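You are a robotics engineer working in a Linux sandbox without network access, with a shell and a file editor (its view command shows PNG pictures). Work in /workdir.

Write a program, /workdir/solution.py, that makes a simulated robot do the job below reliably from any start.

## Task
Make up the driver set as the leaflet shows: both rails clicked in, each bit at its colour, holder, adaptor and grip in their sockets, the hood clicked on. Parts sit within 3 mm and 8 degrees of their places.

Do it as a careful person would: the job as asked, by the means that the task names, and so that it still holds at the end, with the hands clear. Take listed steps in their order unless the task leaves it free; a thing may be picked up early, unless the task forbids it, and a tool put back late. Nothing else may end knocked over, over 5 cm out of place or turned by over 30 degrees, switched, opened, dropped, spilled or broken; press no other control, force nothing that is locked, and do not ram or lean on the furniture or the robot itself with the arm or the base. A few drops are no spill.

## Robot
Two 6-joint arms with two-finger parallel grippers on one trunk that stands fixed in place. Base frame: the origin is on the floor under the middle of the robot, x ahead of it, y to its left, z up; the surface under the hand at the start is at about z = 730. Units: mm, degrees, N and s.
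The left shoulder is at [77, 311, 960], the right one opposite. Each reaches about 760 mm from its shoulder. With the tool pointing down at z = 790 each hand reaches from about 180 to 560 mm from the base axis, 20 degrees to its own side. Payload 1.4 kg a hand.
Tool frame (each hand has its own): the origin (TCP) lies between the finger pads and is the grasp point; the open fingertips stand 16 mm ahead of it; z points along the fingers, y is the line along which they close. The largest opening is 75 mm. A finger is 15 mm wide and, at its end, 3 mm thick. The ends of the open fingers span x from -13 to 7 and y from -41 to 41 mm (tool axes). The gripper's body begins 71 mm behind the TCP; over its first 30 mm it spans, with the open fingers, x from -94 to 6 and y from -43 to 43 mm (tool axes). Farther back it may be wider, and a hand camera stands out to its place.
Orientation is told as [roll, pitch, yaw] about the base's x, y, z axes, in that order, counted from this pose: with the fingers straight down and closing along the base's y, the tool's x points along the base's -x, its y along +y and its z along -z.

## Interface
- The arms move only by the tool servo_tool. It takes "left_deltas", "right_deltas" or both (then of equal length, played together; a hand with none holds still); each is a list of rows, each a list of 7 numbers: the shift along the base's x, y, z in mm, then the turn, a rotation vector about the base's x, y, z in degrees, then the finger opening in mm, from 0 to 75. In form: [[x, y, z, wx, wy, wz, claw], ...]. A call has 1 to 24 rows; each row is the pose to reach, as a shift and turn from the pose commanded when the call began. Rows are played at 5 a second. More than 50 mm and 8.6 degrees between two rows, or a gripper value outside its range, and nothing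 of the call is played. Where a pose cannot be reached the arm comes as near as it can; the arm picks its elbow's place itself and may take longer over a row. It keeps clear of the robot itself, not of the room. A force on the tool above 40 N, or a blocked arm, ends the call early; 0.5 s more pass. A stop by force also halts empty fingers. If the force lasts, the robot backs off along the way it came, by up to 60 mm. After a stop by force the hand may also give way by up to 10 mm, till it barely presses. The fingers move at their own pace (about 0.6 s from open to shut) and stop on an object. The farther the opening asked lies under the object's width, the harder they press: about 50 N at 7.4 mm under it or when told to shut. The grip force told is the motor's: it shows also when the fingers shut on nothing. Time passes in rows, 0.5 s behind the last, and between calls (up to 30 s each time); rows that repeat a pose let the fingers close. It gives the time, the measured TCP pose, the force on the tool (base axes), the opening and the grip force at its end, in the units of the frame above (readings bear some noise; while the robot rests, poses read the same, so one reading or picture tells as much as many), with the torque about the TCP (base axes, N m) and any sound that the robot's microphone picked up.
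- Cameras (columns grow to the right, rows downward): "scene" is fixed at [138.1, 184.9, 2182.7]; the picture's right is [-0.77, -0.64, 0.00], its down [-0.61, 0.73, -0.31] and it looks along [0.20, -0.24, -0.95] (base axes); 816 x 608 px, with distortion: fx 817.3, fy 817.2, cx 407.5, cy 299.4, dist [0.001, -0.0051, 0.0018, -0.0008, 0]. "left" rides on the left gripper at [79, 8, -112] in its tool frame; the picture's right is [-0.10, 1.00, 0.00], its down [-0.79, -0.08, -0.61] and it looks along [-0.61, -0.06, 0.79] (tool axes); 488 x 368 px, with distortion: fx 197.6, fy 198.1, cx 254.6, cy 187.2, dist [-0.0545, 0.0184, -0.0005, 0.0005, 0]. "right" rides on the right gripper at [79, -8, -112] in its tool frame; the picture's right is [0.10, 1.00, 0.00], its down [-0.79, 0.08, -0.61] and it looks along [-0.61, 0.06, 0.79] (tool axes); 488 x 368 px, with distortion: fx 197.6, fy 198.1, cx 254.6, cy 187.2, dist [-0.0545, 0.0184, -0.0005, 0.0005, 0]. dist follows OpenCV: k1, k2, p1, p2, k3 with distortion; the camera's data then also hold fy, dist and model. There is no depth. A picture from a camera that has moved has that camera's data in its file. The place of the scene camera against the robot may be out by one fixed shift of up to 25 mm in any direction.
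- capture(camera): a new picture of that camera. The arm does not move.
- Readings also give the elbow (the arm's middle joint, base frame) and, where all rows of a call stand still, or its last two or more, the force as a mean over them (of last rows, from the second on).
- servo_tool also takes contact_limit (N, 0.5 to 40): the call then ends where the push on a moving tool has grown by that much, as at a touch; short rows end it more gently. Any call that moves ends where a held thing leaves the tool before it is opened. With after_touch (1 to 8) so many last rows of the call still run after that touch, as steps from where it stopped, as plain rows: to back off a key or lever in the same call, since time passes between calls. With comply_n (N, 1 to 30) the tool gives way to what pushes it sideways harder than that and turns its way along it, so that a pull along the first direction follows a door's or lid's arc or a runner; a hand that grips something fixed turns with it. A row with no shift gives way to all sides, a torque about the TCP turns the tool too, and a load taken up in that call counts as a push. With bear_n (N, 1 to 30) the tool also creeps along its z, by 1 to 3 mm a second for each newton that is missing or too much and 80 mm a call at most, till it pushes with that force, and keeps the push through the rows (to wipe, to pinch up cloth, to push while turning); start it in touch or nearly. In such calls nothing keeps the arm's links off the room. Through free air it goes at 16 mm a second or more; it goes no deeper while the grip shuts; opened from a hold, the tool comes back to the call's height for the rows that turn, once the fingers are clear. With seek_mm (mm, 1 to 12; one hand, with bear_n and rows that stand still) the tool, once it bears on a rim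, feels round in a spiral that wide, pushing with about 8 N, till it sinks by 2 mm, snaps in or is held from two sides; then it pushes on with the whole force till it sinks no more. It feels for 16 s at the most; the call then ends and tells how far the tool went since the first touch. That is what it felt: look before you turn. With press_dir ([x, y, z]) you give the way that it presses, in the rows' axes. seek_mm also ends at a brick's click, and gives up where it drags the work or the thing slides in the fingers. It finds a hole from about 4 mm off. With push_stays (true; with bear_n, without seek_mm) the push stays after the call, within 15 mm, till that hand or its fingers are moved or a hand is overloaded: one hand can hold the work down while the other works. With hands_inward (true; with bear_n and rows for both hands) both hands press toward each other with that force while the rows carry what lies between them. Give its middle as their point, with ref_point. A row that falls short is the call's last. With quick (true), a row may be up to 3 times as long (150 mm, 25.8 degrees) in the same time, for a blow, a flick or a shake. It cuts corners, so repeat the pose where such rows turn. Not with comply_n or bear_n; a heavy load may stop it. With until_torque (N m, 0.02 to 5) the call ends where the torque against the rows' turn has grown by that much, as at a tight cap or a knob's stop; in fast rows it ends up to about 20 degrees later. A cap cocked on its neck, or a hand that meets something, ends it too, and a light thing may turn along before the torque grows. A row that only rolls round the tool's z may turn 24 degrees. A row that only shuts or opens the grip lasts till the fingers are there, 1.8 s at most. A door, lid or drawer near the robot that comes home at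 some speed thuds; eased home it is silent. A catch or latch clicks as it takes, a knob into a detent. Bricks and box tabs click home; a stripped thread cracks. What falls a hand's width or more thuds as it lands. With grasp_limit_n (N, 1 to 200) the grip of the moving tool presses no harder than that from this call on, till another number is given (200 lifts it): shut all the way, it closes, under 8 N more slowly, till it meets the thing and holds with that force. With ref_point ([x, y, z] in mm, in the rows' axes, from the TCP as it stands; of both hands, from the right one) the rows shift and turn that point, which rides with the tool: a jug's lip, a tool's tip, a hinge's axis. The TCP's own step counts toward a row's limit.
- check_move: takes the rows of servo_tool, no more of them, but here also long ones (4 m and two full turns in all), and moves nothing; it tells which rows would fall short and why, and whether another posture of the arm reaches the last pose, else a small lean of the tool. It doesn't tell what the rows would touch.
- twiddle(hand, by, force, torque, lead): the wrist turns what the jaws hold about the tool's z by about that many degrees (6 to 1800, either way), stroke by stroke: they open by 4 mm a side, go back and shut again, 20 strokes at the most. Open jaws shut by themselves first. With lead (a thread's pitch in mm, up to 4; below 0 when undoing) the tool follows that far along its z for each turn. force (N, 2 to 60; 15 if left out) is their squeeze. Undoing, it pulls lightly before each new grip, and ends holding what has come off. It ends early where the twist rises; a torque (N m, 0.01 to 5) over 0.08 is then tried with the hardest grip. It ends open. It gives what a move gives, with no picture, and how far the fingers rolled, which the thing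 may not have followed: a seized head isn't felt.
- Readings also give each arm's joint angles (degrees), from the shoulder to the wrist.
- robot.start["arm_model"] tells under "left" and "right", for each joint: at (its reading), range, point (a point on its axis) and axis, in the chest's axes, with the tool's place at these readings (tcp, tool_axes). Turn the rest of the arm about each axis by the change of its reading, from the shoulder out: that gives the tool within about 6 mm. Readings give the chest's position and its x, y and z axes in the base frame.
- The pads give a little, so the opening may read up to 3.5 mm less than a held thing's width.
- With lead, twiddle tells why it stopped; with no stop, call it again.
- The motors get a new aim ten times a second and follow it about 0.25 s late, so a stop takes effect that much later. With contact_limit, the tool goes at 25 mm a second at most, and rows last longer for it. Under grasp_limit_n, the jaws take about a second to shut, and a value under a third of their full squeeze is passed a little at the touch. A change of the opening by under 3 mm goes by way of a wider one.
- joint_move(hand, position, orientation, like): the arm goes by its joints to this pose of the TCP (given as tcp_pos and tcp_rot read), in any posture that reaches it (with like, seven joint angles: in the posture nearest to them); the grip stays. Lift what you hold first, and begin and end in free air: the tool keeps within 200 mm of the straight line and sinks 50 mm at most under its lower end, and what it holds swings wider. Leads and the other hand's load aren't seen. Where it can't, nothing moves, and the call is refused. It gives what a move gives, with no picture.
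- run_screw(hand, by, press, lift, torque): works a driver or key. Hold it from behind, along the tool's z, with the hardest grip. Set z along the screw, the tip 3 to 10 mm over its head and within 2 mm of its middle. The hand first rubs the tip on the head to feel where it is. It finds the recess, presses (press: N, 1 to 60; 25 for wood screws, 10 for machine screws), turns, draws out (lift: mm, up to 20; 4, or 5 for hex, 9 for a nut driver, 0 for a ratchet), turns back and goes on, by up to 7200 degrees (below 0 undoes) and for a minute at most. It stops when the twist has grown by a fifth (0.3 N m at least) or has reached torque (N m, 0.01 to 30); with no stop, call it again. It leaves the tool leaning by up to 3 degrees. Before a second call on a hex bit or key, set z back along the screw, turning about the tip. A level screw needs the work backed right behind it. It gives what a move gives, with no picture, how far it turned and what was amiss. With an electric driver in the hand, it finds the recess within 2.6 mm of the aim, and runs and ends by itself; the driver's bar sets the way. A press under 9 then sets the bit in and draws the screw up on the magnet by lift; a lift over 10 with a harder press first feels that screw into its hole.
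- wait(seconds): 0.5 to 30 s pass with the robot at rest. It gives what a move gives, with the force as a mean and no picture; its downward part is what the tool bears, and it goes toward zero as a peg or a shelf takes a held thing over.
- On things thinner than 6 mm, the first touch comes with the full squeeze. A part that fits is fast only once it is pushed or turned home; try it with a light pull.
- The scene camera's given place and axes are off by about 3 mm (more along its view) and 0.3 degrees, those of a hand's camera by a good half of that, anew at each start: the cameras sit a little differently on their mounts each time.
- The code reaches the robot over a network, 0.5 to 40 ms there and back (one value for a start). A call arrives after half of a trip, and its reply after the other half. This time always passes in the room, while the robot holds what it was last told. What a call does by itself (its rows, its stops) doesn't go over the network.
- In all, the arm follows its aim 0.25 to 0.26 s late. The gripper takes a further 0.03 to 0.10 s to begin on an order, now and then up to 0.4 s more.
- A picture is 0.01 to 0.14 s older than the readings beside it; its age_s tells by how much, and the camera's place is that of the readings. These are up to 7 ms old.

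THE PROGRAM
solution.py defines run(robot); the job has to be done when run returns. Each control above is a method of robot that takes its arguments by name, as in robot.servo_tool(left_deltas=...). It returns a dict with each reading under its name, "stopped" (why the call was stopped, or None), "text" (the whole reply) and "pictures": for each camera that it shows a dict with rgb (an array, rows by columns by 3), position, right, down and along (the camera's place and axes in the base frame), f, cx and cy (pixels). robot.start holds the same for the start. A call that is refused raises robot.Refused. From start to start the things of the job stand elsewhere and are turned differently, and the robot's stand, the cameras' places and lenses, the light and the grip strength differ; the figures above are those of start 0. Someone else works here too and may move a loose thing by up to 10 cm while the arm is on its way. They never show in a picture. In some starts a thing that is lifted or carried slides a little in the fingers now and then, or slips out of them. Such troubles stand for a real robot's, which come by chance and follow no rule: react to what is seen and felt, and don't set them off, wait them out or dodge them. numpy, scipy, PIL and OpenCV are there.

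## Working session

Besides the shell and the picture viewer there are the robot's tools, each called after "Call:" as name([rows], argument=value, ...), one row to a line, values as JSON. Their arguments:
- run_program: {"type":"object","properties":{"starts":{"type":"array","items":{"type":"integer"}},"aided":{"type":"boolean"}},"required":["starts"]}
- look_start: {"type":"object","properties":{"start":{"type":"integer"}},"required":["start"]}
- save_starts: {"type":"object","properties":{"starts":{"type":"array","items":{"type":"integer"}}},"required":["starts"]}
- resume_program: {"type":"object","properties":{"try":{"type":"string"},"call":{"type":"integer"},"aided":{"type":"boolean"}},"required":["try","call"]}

Start 0 reads:
t: 0.0
left_tcp_pos: [335.8, 508.9, 953.6]
left_tcp_rot: [0.8, -0.2, 0.7]
left_contact_force: [-1.0, 0.9, -0.6]
left_moment: [0.0, 0.01, -0.02]
left_opening: 75.0
left_finger_force: 0.0
left_joint angles: [-33.0, 24.1, 0.0, 81.3, 74.1, 90.6, -32.3]
left_elbow: [166.9, 369.1, 1201.0]
right_tcp_pos: [256.0, -474.4, 976.2]
right_tcp_rot: [-0.1, 0.0, -0.7]
right_contact_force: [-0.1, -0.3, -0.7]
right_moment: [-0.01, 0.01, 0.03]
right_opening: 75.0
right_finger_force: 0.0
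right_joint angles: [-36.0, 5.3, 0.0, 99.8, 74.7, 90.1, -35.3]
right_elbow: [96.0, -325.9, 1223.1]
chest position: [-0.1, -0.1, 960.0]
chest axes: [[1.0, -0.0004, 0.0], [0.0004, 1.0, 0.0], [0.0, 0.0, 1.0]]
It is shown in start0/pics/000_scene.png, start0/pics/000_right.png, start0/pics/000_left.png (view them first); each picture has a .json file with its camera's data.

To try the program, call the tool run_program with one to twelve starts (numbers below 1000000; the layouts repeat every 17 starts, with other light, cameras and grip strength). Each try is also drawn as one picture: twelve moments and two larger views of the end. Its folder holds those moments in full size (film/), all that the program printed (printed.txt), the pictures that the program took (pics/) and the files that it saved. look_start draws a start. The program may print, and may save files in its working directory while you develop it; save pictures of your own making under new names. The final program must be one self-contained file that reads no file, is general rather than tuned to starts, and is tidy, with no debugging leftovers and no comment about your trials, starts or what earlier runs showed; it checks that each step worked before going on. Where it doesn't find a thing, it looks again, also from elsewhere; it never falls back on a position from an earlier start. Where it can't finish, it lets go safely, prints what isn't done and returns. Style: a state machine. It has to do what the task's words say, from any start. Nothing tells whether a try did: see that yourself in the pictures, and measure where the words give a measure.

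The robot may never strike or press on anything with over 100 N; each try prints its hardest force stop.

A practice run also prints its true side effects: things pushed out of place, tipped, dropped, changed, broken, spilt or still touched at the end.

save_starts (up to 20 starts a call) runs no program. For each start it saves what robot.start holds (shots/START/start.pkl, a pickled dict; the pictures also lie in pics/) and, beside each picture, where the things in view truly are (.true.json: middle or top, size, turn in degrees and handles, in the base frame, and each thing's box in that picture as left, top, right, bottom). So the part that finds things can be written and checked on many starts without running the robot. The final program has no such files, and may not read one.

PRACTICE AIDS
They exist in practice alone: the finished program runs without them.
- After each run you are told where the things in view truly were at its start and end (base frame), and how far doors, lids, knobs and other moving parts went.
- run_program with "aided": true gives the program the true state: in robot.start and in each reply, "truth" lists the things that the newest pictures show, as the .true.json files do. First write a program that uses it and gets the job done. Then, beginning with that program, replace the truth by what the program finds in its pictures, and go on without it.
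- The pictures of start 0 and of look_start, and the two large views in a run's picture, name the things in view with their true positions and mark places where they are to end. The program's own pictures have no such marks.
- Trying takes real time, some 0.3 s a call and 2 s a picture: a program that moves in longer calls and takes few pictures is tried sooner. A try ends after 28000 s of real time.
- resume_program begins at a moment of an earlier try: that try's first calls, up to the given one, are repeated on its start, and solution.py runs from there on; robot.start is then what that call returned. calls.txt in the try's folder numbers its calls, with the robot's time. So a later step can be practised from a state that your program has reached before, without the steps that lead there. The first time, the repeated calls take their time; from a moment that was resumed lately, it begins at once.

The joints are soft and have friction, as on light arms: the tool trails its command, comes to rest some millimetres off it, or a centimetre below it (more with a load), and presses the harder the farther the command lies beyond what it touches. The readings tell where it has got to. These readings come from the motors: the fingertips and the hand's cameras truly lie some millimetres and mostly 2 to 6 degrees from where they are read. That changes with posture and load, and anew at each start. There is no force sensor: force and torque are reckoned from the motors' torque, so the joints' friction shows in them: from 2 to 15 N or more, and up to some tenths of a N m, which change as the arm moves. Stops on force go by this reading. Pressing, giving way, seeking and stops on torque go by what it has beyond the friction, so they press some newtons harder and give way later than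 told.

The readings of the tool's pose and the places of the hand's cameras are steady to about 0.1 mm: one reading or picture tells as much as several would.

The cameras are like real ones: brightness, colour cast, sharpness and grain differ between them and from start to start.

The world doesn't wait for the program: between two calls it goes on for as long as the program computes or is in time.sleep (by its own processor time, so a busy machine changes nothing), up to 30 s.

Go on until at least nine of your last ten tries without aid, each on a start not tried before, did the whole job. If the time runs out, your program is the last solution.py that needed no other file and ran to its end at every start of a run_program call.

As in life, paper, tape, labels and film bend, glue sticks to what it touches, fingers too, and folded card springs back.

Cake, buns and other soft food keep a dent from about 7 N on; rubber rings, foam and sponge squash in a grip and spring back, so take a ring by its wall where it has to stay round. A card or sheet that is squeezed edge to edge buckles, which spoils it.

```bash
cd /workdir; ls -laR . | head -60; nproc; free -g; python3 --version; python3 -c "import cv2, numpy, scipy; print(cv2.__version__, numpy.__version__, scipy.__version__)"
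```

```text
.:
total 16
drwxr-xr-x  4 agent agent 4096 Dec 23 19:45 .
drwxr-xr-x 22 root  root  4096 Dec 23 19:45 ..
drwxr-xr-x  2 agent agent 4096 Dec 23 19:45 pics
drwxr-xr-x  3 agent agent 4096 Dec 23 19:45 start0

./pics:
total 8
drwxr-xr-x 2 agent agent 4096 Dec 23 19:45 .
drwxr-xr-x 4 agent agent 4096 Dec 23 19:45 ..

./start0:
total 12
drwxr-xr-x 3 agent agent 4096 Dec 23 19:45 .
drwxr-xr-x 4 agent agent 4096 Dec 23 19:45 ..
drwxr-xr-x 2 agent agent 4096 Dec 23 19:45 pics

./start0/pics:
total 1196
drwxr-xr-x 2 agent agent   4096 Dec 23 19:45 .
drwxr-xr-x 3 agent agent   4096 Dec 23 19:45 ..
-rw-r--r-- 1 agent agent    274 Jan  1  1970 000_left.json
-rw-r--r-- 1 agent agent 280091 Jan  1  1970 000_left.png
-rw-r--r-- 1 agent agent    277 Jan  1  1970 000_right.json
-rw-r--r-- 1 agent agent 250811 Jan  1  1970 000_right.png
-rw-r--r-- 1 agent agent    275 Jan  1  1970 000_scene.json
-rw-r--r-- 1 agent agent 664563 Jan  1  1970 000_scene.png
2
               total        used        free      shared  buff/cache   available
Mem:               3           0           3           0           0           3
Swap:              0           0           0
Python 3.13.15
4.12.0 2.3.5 1.16.1
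```

View /workdir/start0/pics/000_scene.png

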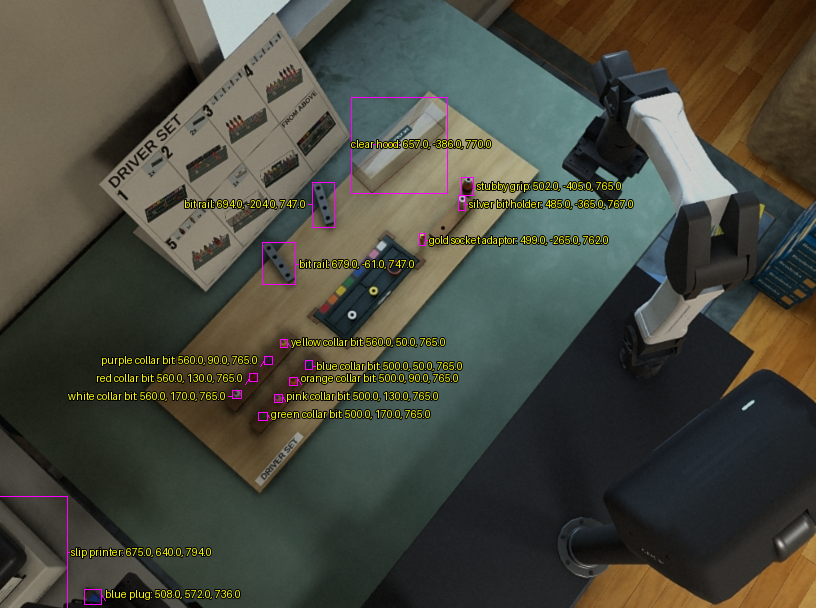

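View /workdir/start0/pics/000_right.png

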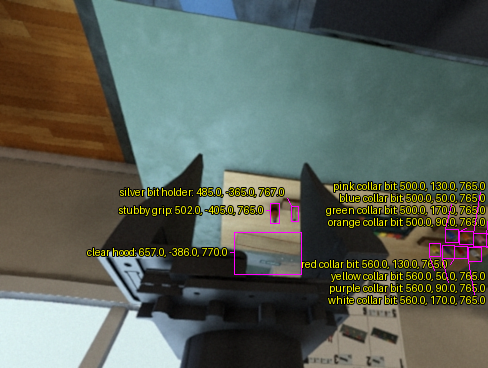

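View /workdir/start0/pics/000_left.png

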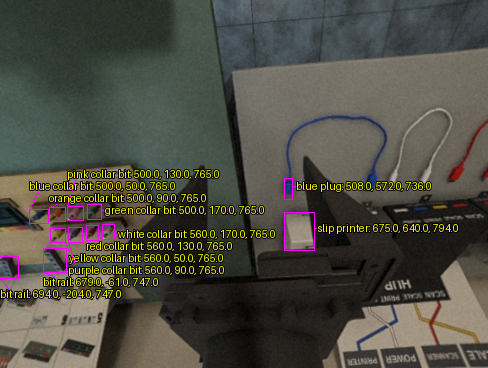

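Call:
save_starts(starts=[0,1,2,3,4,5,6,7,8,9,10,11,12,13,14,15,16])

```text
shots/0: start.pkl, pics/000_scene.true.json, pics/000_right.true.json, pics/000_left.true.json
shots/1: start.pkl, pics/000_scene.true.json, pics/000_right.true.json, pics/000_left.true.json
shots/2: start.pkl, pics/000_scene.true.json, pics/000_right.true.json, pics/000_left.true.json
shots/3: start.pkl, pics/000_scene.true.json, pics/000_right.true.json, pics/000_left.true.json
shots/4: start.pkl, pics/000_scene.true.json, pics/000_right.true.json, pics/000_left.true.json
shots/5: start.pkl, pics/000_scene.true.json, pics/000_right.true.json, pics/000_left.true.json
shots/6: start.pkl, pics/000_scene.true.json, pics/000_right.true.json, pics/000_left.true.json
shots/7: start.pkl, pics/000_scene.true.json, pics/000_right.true.json, pics/000_left.true.json
shots/8: start.pkl, pics/000_scene.true.json, pics/000_right.true.json, pics/000_left.true.json
shots/9: start.pkl, pics/000_scene.true.json, pics/000_right.true.json, pics/000_left.true.json
shots/10: start.pkl, pics/000_scene.true.json, pics/000_right.true.json, pics/000_left.true.json
shots/11: start.pkl, pics/000_scene.true.json, pics/000_right.true.json, pics/000_left.true.json
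shots/12: start.pkl, pics/000_scene.true.json, pics/000_right.true.json, pics/000_left.true.json
shots/13: start.pkl, pics/000_scene.true.json, pics/000_right.true.json, pics/000_left.true.json
shots/14: start.pkl, pics/000_scene.true.json, pics/000_right.true.json, pics/000_left.true.json
shots/15: start.pkl, pics/000_scene.true.json, pics/000_right.true.json, pics/000_left.true.json
shots/16: start.pkl, pics/000_scene.true.json, pics/000_right.true.json, pics/000_left.true.json
```

```bash
cd /workdir; cat start0/pics/*.json; ls -R shots | head -40
```

```text
{"position": [255.9, 514.2, 1065.7], "right": [0.0864, 0.9962, 0.013], "down": [0.7861, -0.0762, 0.6134], "along": [0.612, -0.0428, -0.7896], "f": 197.6, "cx": 254.6, "cy": 187.2, "fy": 198.1, "dist": [-0.0545, 0.0184, -0.0005, 0.0005, 0], "model": "radial", "age_s": 0.118}{"position": [178.2, -480.7, 1088.8], "right": [-0.0839, 0.9964, -0.0031], "down": [0.7889, 0.0683, 0.6108], "along": [0.6088, 0.0487, -0.7918], "f": 197.6, "cx": 254.6, "cy": 187.2, "fy": 198.1, "dist": [-0.0545, 0.0184, -0.0005, 0.0005, 0], "model": "radial", "age_s": 0.114}{"position": [138.1, 184.9, 2182.7], "right": [-0.7656, -0.6434, 0.0], "down": [-0.6115, 0.7277, -0.3106], "along": [0.1998, -0.2378, -0.9505], "f": 817.3, "cx": 407.5, "cy": 299.4, "fy": 817.2, "dist": [0.001, -0.0051, 0.0018, -0.0008, 0], "model": "radial", "age_s": 0.122}shots:
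0
1
10
11
12
13
14
15
16
2
3
4
5
6
7
8
9

shots/0:
pics
start.pkl

shots/0/pics:
000_left.json
000_left.png
000_left.true.json
000_right.json
000_right.png
000_right.true.json
000_scene.json
000_scene.png
000_scene.true.json

shots/1:
pics
start.pkl

shots/1/pics:
000_left.json
```

```bash
cd /workdir; cat shots/0/pics/000_scene.true.json; echo; python3 -c "
import pickle
s=pickle.load(open('shots/0/start.pkl','rb'))
for k,v in s.items():
    if k=='pictures':
        for c,p in v.items():
            print(c,{kk:(vv.shape if kk=='rgb' else vv) for kk,vv in p.items()})
    else: print(k,repr(v))
"
```

```text
{"time_s": 0.0, "things": [{"name": "red collar bit", "centre": [560.0, 130.0, 765.0], "size": [12.0, 12.0, 50.0], "yaw": -90.0, "tilt": 0, "foot_top_z": [740.0, 790.0], "box": [249, 373, 257, 381]}, {"name": "orange collar bit", "centre": [500.0, 90.0, 765.0], "size": [12.0, 12.0, 50.0], "yaw": -90.0, "tilt": 0, "foot_top_z": [740.0, 790.0], "box": [289, 377, 297, 385]}, {"name": "yellow collar bit", "centre": [560.0, 50.0, 765.0], "size": [12.0, 12.0, 50.0], "yaw": -90.0, "tilt": 0, "foot_top_z": [740.0, 790.0], "box": [280, 339, 287, 347]}, {"name": "green collar bit", "centre": [500.0, 170.0, 765.0], "size": [12.0, 12.0, 50.0], "yaw": -90.0, "tilt": 0, "foot_top_z": [740.0, 790.0], "box": [258, 412, 267, 420]}, {"name": "blue collar bit", "centre": [500.0, 50.0, 765.0], "size": [12.0, 12.0, 50.0], "yaw": -90.0, "tilt": 0, "foot_top_z": [740.0, 790.0], "box": [305, 360, 312, 369]}, {"name": "purple collar bit", "centre": [560.0, 90.0, 765.0], "size": [12.0, 12.0, 50.0], "yaw": -90.0, "tilt": 0, "foot_top_z": [740.0, 790.0], "box": [264, 356, 272, 364]}, {"name": "pink collar bit", "centre": [500.0, 130.0, 765.0], "size": [12.0, 12.0, 50.0], "yaw": -90.0, "tilt":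 0, "foot_top_z": [740.0, 790.0], "box": [274, 394, 282, 402]}, {"name": "white collar bit", "centre": [560.0, 170.0, 765.0], "size": [12.0, 12.0, 50.0], "yaw": -90.0, "tilt": 0, "foot_top_z": [740.0, 790.0], "box": [232, 390, 241, 398]}, {"name": "silver bit holder", "centre": [485.0, -365.0, 767.0], "size": [12.0, 12.0, 54.0], "yaw": -90.0, "tilt": 0, "foot_top_z": [740.0, 794.0], "box": [458, 195, 465, 210]}, {"name": "gold socket adaptor", "centre": [499.0, -265.0, 762.0], "size": [13.0, 13.0, 45.0], "yaw": 141.0, "tilt": 0, "foot_top_z": [740.0, 785.0], "box": [419, 233, 425, 245]}, {"name": "stubby grip", "centre": [502.0, -405.0, 765.0], "size": [20.0, 20.0, 50.0], "yaw": -43.0, "tilt": 0, "foot_top_z": [740.0, 790.0], "box": [461, 177, 473, 195]}, {"name": "bit rail", "centre": [679.0, -61.0, 747.0], "size": [88.0, 16.0, 14.0], "yaw": 165.0, "tilt": 0, "foot_top_z": [740.0, 754.0], "box": [262, 242, 295, 284]}, {"name": "bit rail", "centre": [694.0, -204.0, 747.0], "size": [88.0, 16.0, 14.0], "yaw": 148.0, "tilt": 0, "foot_top_z": [740.0, 754.0], "box": [312, 182, 334, 227]}, {"name": "clear hood", "centre": [657.0, -386.0, 770.0], "size": [200.0, 58.0, 60.0], "yaw": -97.0, "tilt": 0, "foot_top_z": [740.0, 800.0], "box": [351, 97, 447, 193]}, {"name": "blue plug", "centre": [508.0, 572.0, 736.0], "size": [15.0, 12.0, 51.0], "yaw": -90.0, "tilt": 90, "foot_top_z": [730.0, 742.0], "box": [84, 589, 101, 604]}, {"name": "slip printer", "centre": [675.0, 640.0, 794.0], "size": [150.0, 180.0, 128.0], "yaw": -90.0, "tilt": 0, "foot_top_z": [730.0, 858.0], "box": [-10, 496, 67, 610]}]}
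stopped None
text 't: 0.0\nleft_tcp_pos: [335.8, 508.9, 953.6]\nleft_tcp_rot: [0.8, -0.2, 0.7]\nleft_contact_force: [-1.0, 0.9, -0.6]\nleft_moment: [0.0, 0.01, -0.02]\nleft_opening: 75.0\nleft_finger_force: 0.0\nleft_joint angles: [-33.0, 24.1, 0.0, 81.3, 74.1, 90.6, -32.3]\nleft_elbow: [166.9, 369.1, 1201.0]\nright_tcp_pos: [256.0, -474.4, 976.2]\nright_tcp_rot: [-0.1, 0.0, -0.7]\nright_contact_force: [-0.1, -0.3, -0.7]\nright_moment: [-0.01, 0.01, 0.03]\nright_opening: 75.0\nright_finger_force: 0.0\nright_joint angles: [-36.0, 5.3, 0.0, 99.8, 74.7, 90.1, -35.3]\nright_elbow: [96.0, -325.9, 1223.1]\nchest position: [-0.1, -0.1, 960.0]\nchest axes: [[1.0, -0.0004, 0.0], [0.0004, 1.0, 0.0], [0.0, 0.0, 1.0]]'
t 0.0
left_tcp_pos [335.8, 508.9, 953.6]
left_tcp_rot [0.8, -0.2, 0.7]
left_contact_force [-1.0, 0.9, -0.6]
left_moment [0.0, 0.01, -0.02]
left_opening 75.0
left_finger_force 0.0
left_joint angles [-33.0, 24.1, 0.0, 81.3, 74.1, 90.6, -32.3]
left_elbow [166.9, 369.1, 1201.0]
right_tcp_pos [256.0, -474.4, 976.2]
right_tcp_rot [-0.1, 0.0, -0.7]
right_contact_force [-0.1, -0.3, -0.7]
right_moment [-0.01, 0.01, 0.03]
right_opening 75.0
right_finger_force 0.0
right_joint angles [-36.0, 5.3, 0.0, 99.8, 74.7, 90.1, -35.3]
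right_elbow [96.0, -325.9, 1223.1]
chest position [-0.1, -0.1, 960.0]
chest axes [[1.0, -0.0004, 0.0], [0.0004, 1.0, 0.0], [0.0, 0.0, 1.0]]
scene {'position': array([ 138.1,  184.9, 2182.7]), 'right': array([-0.7656, -0.6434,  0.    ]), 'down': array([-0.6115,  0.7277, -0.3106]), 'along': array([ 0.1998, -0.2378, -0.9505]), 'f': 817.3, 'cx': 407.5, 'cy': 299.4, 'fy': 817.2, 'dist': array([ 0.001 , -0.0051,  0.0018, -0.0008,  0.    ]), 'model': 'radial', 'age_s': 0.122, 'rgb': (608, 816, 3)}
right {'position': array([ 178.2, -480.7, 1088.8]), 'right': array([-0.0839,  0.9964, -0.0031]), 'down': array([0.7889, 0.0683, 0.6108]), 'along': array([ 0.6088,  0.0487, -0.7918]), 'f': 197.6, 'cx': 254.6, 'cy': 187.2, 'fy': 198.1, 'dist': array([-0.0545,  0.0184, -0.0005,  0.0005,  0.    ]), 'model': 'radial', 'age_s': 0.114, 'rgb': (368, 488, 3)}
left {'position': array([ 255.9,  514.2, 1065.7]), 'right': array([0.0864, 0.9962, 0.013 ]), 'down': array([ 0.7861, -0.0762,  0.6134]), 'along': array([ 0.612 , -0.0428, -0.7896]), 'f': 197.6, 'cx': 254.6, 'cy': 187.2, 'fy': 198.1, 'dist': array([-0.0545,  0.0184, -0.0005,  0.0005,  0.    ]), 'model': 'radial', 'age_s': 0.118, 'rgb': (368, 488, 3)}
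arm_model {'left': {'at': [-33.02, 24.05, 0.0, 81.31, 74.05, 90.55, -32.29], 'range': [[-148.0, 173.0], [-88.0, 118.0], [0.0, 0.0], [2.0, 175.0], [-88.0, 88.0], [2.0, 178.0], [-118.0, 118.0]], 'point': [[60.0, 300.0, -40.9], [76.8, 310.9, 0.0], [76.8, 310.9, 0.0], [167.0, 369.5, 241.1], [378.4, 506.9, 234.1], [412.1, 528.9, 160.5], [379.2, 507.8, 124.8]], 'axis': [[0.0, 0.0, -1.0], [-0.545, 0.8385, 0.0], [0.0, 0.0, 0.0], [-0.545, 0.8385, 0.0], [-0.545, 0.8385, 0.0], [0.8384, 0.5449, 0.0103], [-0.0034, -0.0137, 0.9999]], 'slides': [False, False, False, False, False, False, False], 'tcp': [335.6, 509.1, -6.4], 'tool_axes': [[-0.9999, -0.0129, -0.0036], [-0.0129, 0.9998, 0.0136], [0.0034, 0.0137, -0.9999]]}, 'right': {'at': [-35.96, 5.35, 0.0, 99.85, 74.74, 90.13, -35.28], 'range': [[-148.0, 173.0], [-88.0, 118.0], [0.0, 0.0], [2.0, 175.0], [-88.0, 88.0], [2.0, 178.0], [-118.0, 118.0]], 'point': [[60.0, -300.0, -40.9], [76.2, -311.7, 0.0], [76.2, -311.7, 0.0], [96.1, -326.2, 262.9], [300.2, -474.2, 256.5], [332.3, -497.5, 182.6], [300.3, -474.4, 147.2]], 'axis': [[0.0, 0.0, 1.0], [0.5872, 0.8094, 0.0], [0.0, 0.0, 0.0], [0.5872, 0.8094, 0.0], [0.5872, 0.8094, 0.0], [-0.8094, 0.5872, -0.0012], [-0.0004, -0.0026, -1.0]], 'slides': [False, False, False, False, False, False, False], 'tcp': [256.2, -474.2, 16.2], 'tool_axes': [[-0.9999, 0.0118, 0.0004], [0.0118, 0.9999, -0.0026], [-0.0004, -0.0026, -1.0]]}}
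```

```bash
cd /workdir; mkdir -p v; python3 -c "
import pickle,cv2,numpy as np
ims=[]
for i in range(17):
    s=pickle.load(open(f'shots/{i}/start.pkl','rb'))
    ims.append(s['pictures']['scene']['rgb'][:,:,::-1])
    print(i,ims[-1].shape,s['pictures']['scene']['position'],s['pictures']['scene']['f'],s['left_tcp_pos'],s['right_tcp_pos'], s['pictures']['left']['f'],s['pictures']['left']['rgb'].shape)
cv2.imwrite('v/s0.png',cv2.resize(ims[0][0:520,80:600],None,fx=3,fy=3,interpolation=cv2.INTER_CUBIC))
for k in range(4):
    g=[cv2.resize(ims[1+4*k+j],(816,608)) for j in range(4)]
    cv2.imwrite(f'v/g{k}.png',np.vstack([np.hstack(g[:2]),np.hstack(g[2:])]))
"
```

```text
0 (608, 816, 3) [ 138.1  184.9 2182.7] 817.3 [335.8, 508.9, 953.6] [256.0, -474.4, 976.2] 197.6 (368, 488, 3)
1 (608, 816, 3) [ 277.3 -227.4 1751.2] 693.6 [354.0, 176.3, 953.2] [307.2, -125.0, 1007.2] 197.6 (368, 488, 3)
2 (608, 816, 3) [ 279.9 -220.7 1705.1] 650.3 [321.2, 231.6, 975.0] [320.3, -89.8, 953.6] 197.6 (368, 488, 3)
3 (608, 816, 3) [ 278.7  -10.6 1826.4] 658.2 [272.3, 443.5, 993.8] [306.9, -126.0, 1004.3] 197.6 (368, 488, 3)
4 (608, 816, 3) [  51.3 -378.9 2128.5] 817.3 [264.7, 465.3, 981.3] [315.5, -99.5, 954.4] 197.6 (368, 488, 3)
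5 (608, 816, 3) [ 354.6 -224.9 1732.2] 668.7 [381.2, 199.5, 953.6] [304.8, -129.4, 953.3] 197.6 (368, 488, 3)
6 (608, 816, 3) [  42.2 -336.6 2090.9] 817.3 [267.0, 454.4, 974.1] [308.2, -121.7, 954.1] 197.6 (368, 488, 3)
7 (608, 816, 3) [ 218.5   23.8 1847.8] 626.9 [219.7, 496.9, 1023.6] [289.1, -415.4, 975.7] 197.6 (368, 488, 3)
8 (608, 816, 3) [ 291.4 -363.9 1702.8] 614.9 [377.6, 232.3, 954.2] [356.4, -165.2, 953.9] 197.6 (368, 488, 3)
9 (608, 816, 3) [ 288.  -167.1 1736.9] 712.3 [339.4, 202.9, 953.3] [318.7, -95.9, 953.5] 197.6 (368, 488, 3)
10 (608, 816, 3) [  74.1  167.8 1789.4] 707.1 [302.3, 550.2, 955.9] [277.0, -441.5, 951.1] 197.6 (368, 488, 3)
11 (608, 816, 3) [  93.6 -360.7 2037.6] 817.3 [311.0, 245.7, 1013.2] [294.6, -406.7, 948.7] 197.6 (368, 488, 3)
12 (608, 816, 3) [ 250.7  -19.9 1750.3] 675.3 [302.6, 256.5, 980.0] [290.6, -419.0, 950.6] 197.6 (368, 488, 3)
13 (608, 816, 3) [ 380.3 -809.  1323.6] 703.4 [376.8, 196.9, 953.2] [319.9, -87.1, 954.2] 197.6 (368, 488, 3)
14 (608, 816, 3) [ 275.6 -178.9 1830.3] 817.3 [333.7, 512.8, 954.9] [356.2, -165.6, 953.3] 197.6 (368, 488, 3)
15 (608, 816, 3) [ 282.5 -225.5 1734.7] 702.4 [304.2, 139.8, 993.9] [304.9, -132.2, 981.3] 197.6 (368, 488, 3)
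16 (608, 816, 3) [ 140.   210.6 1813.3] 664.6 [274.9, 573.8, 953.7] [288.8, -416.2, 950.7] 197.6 (368, 488, 3)
```

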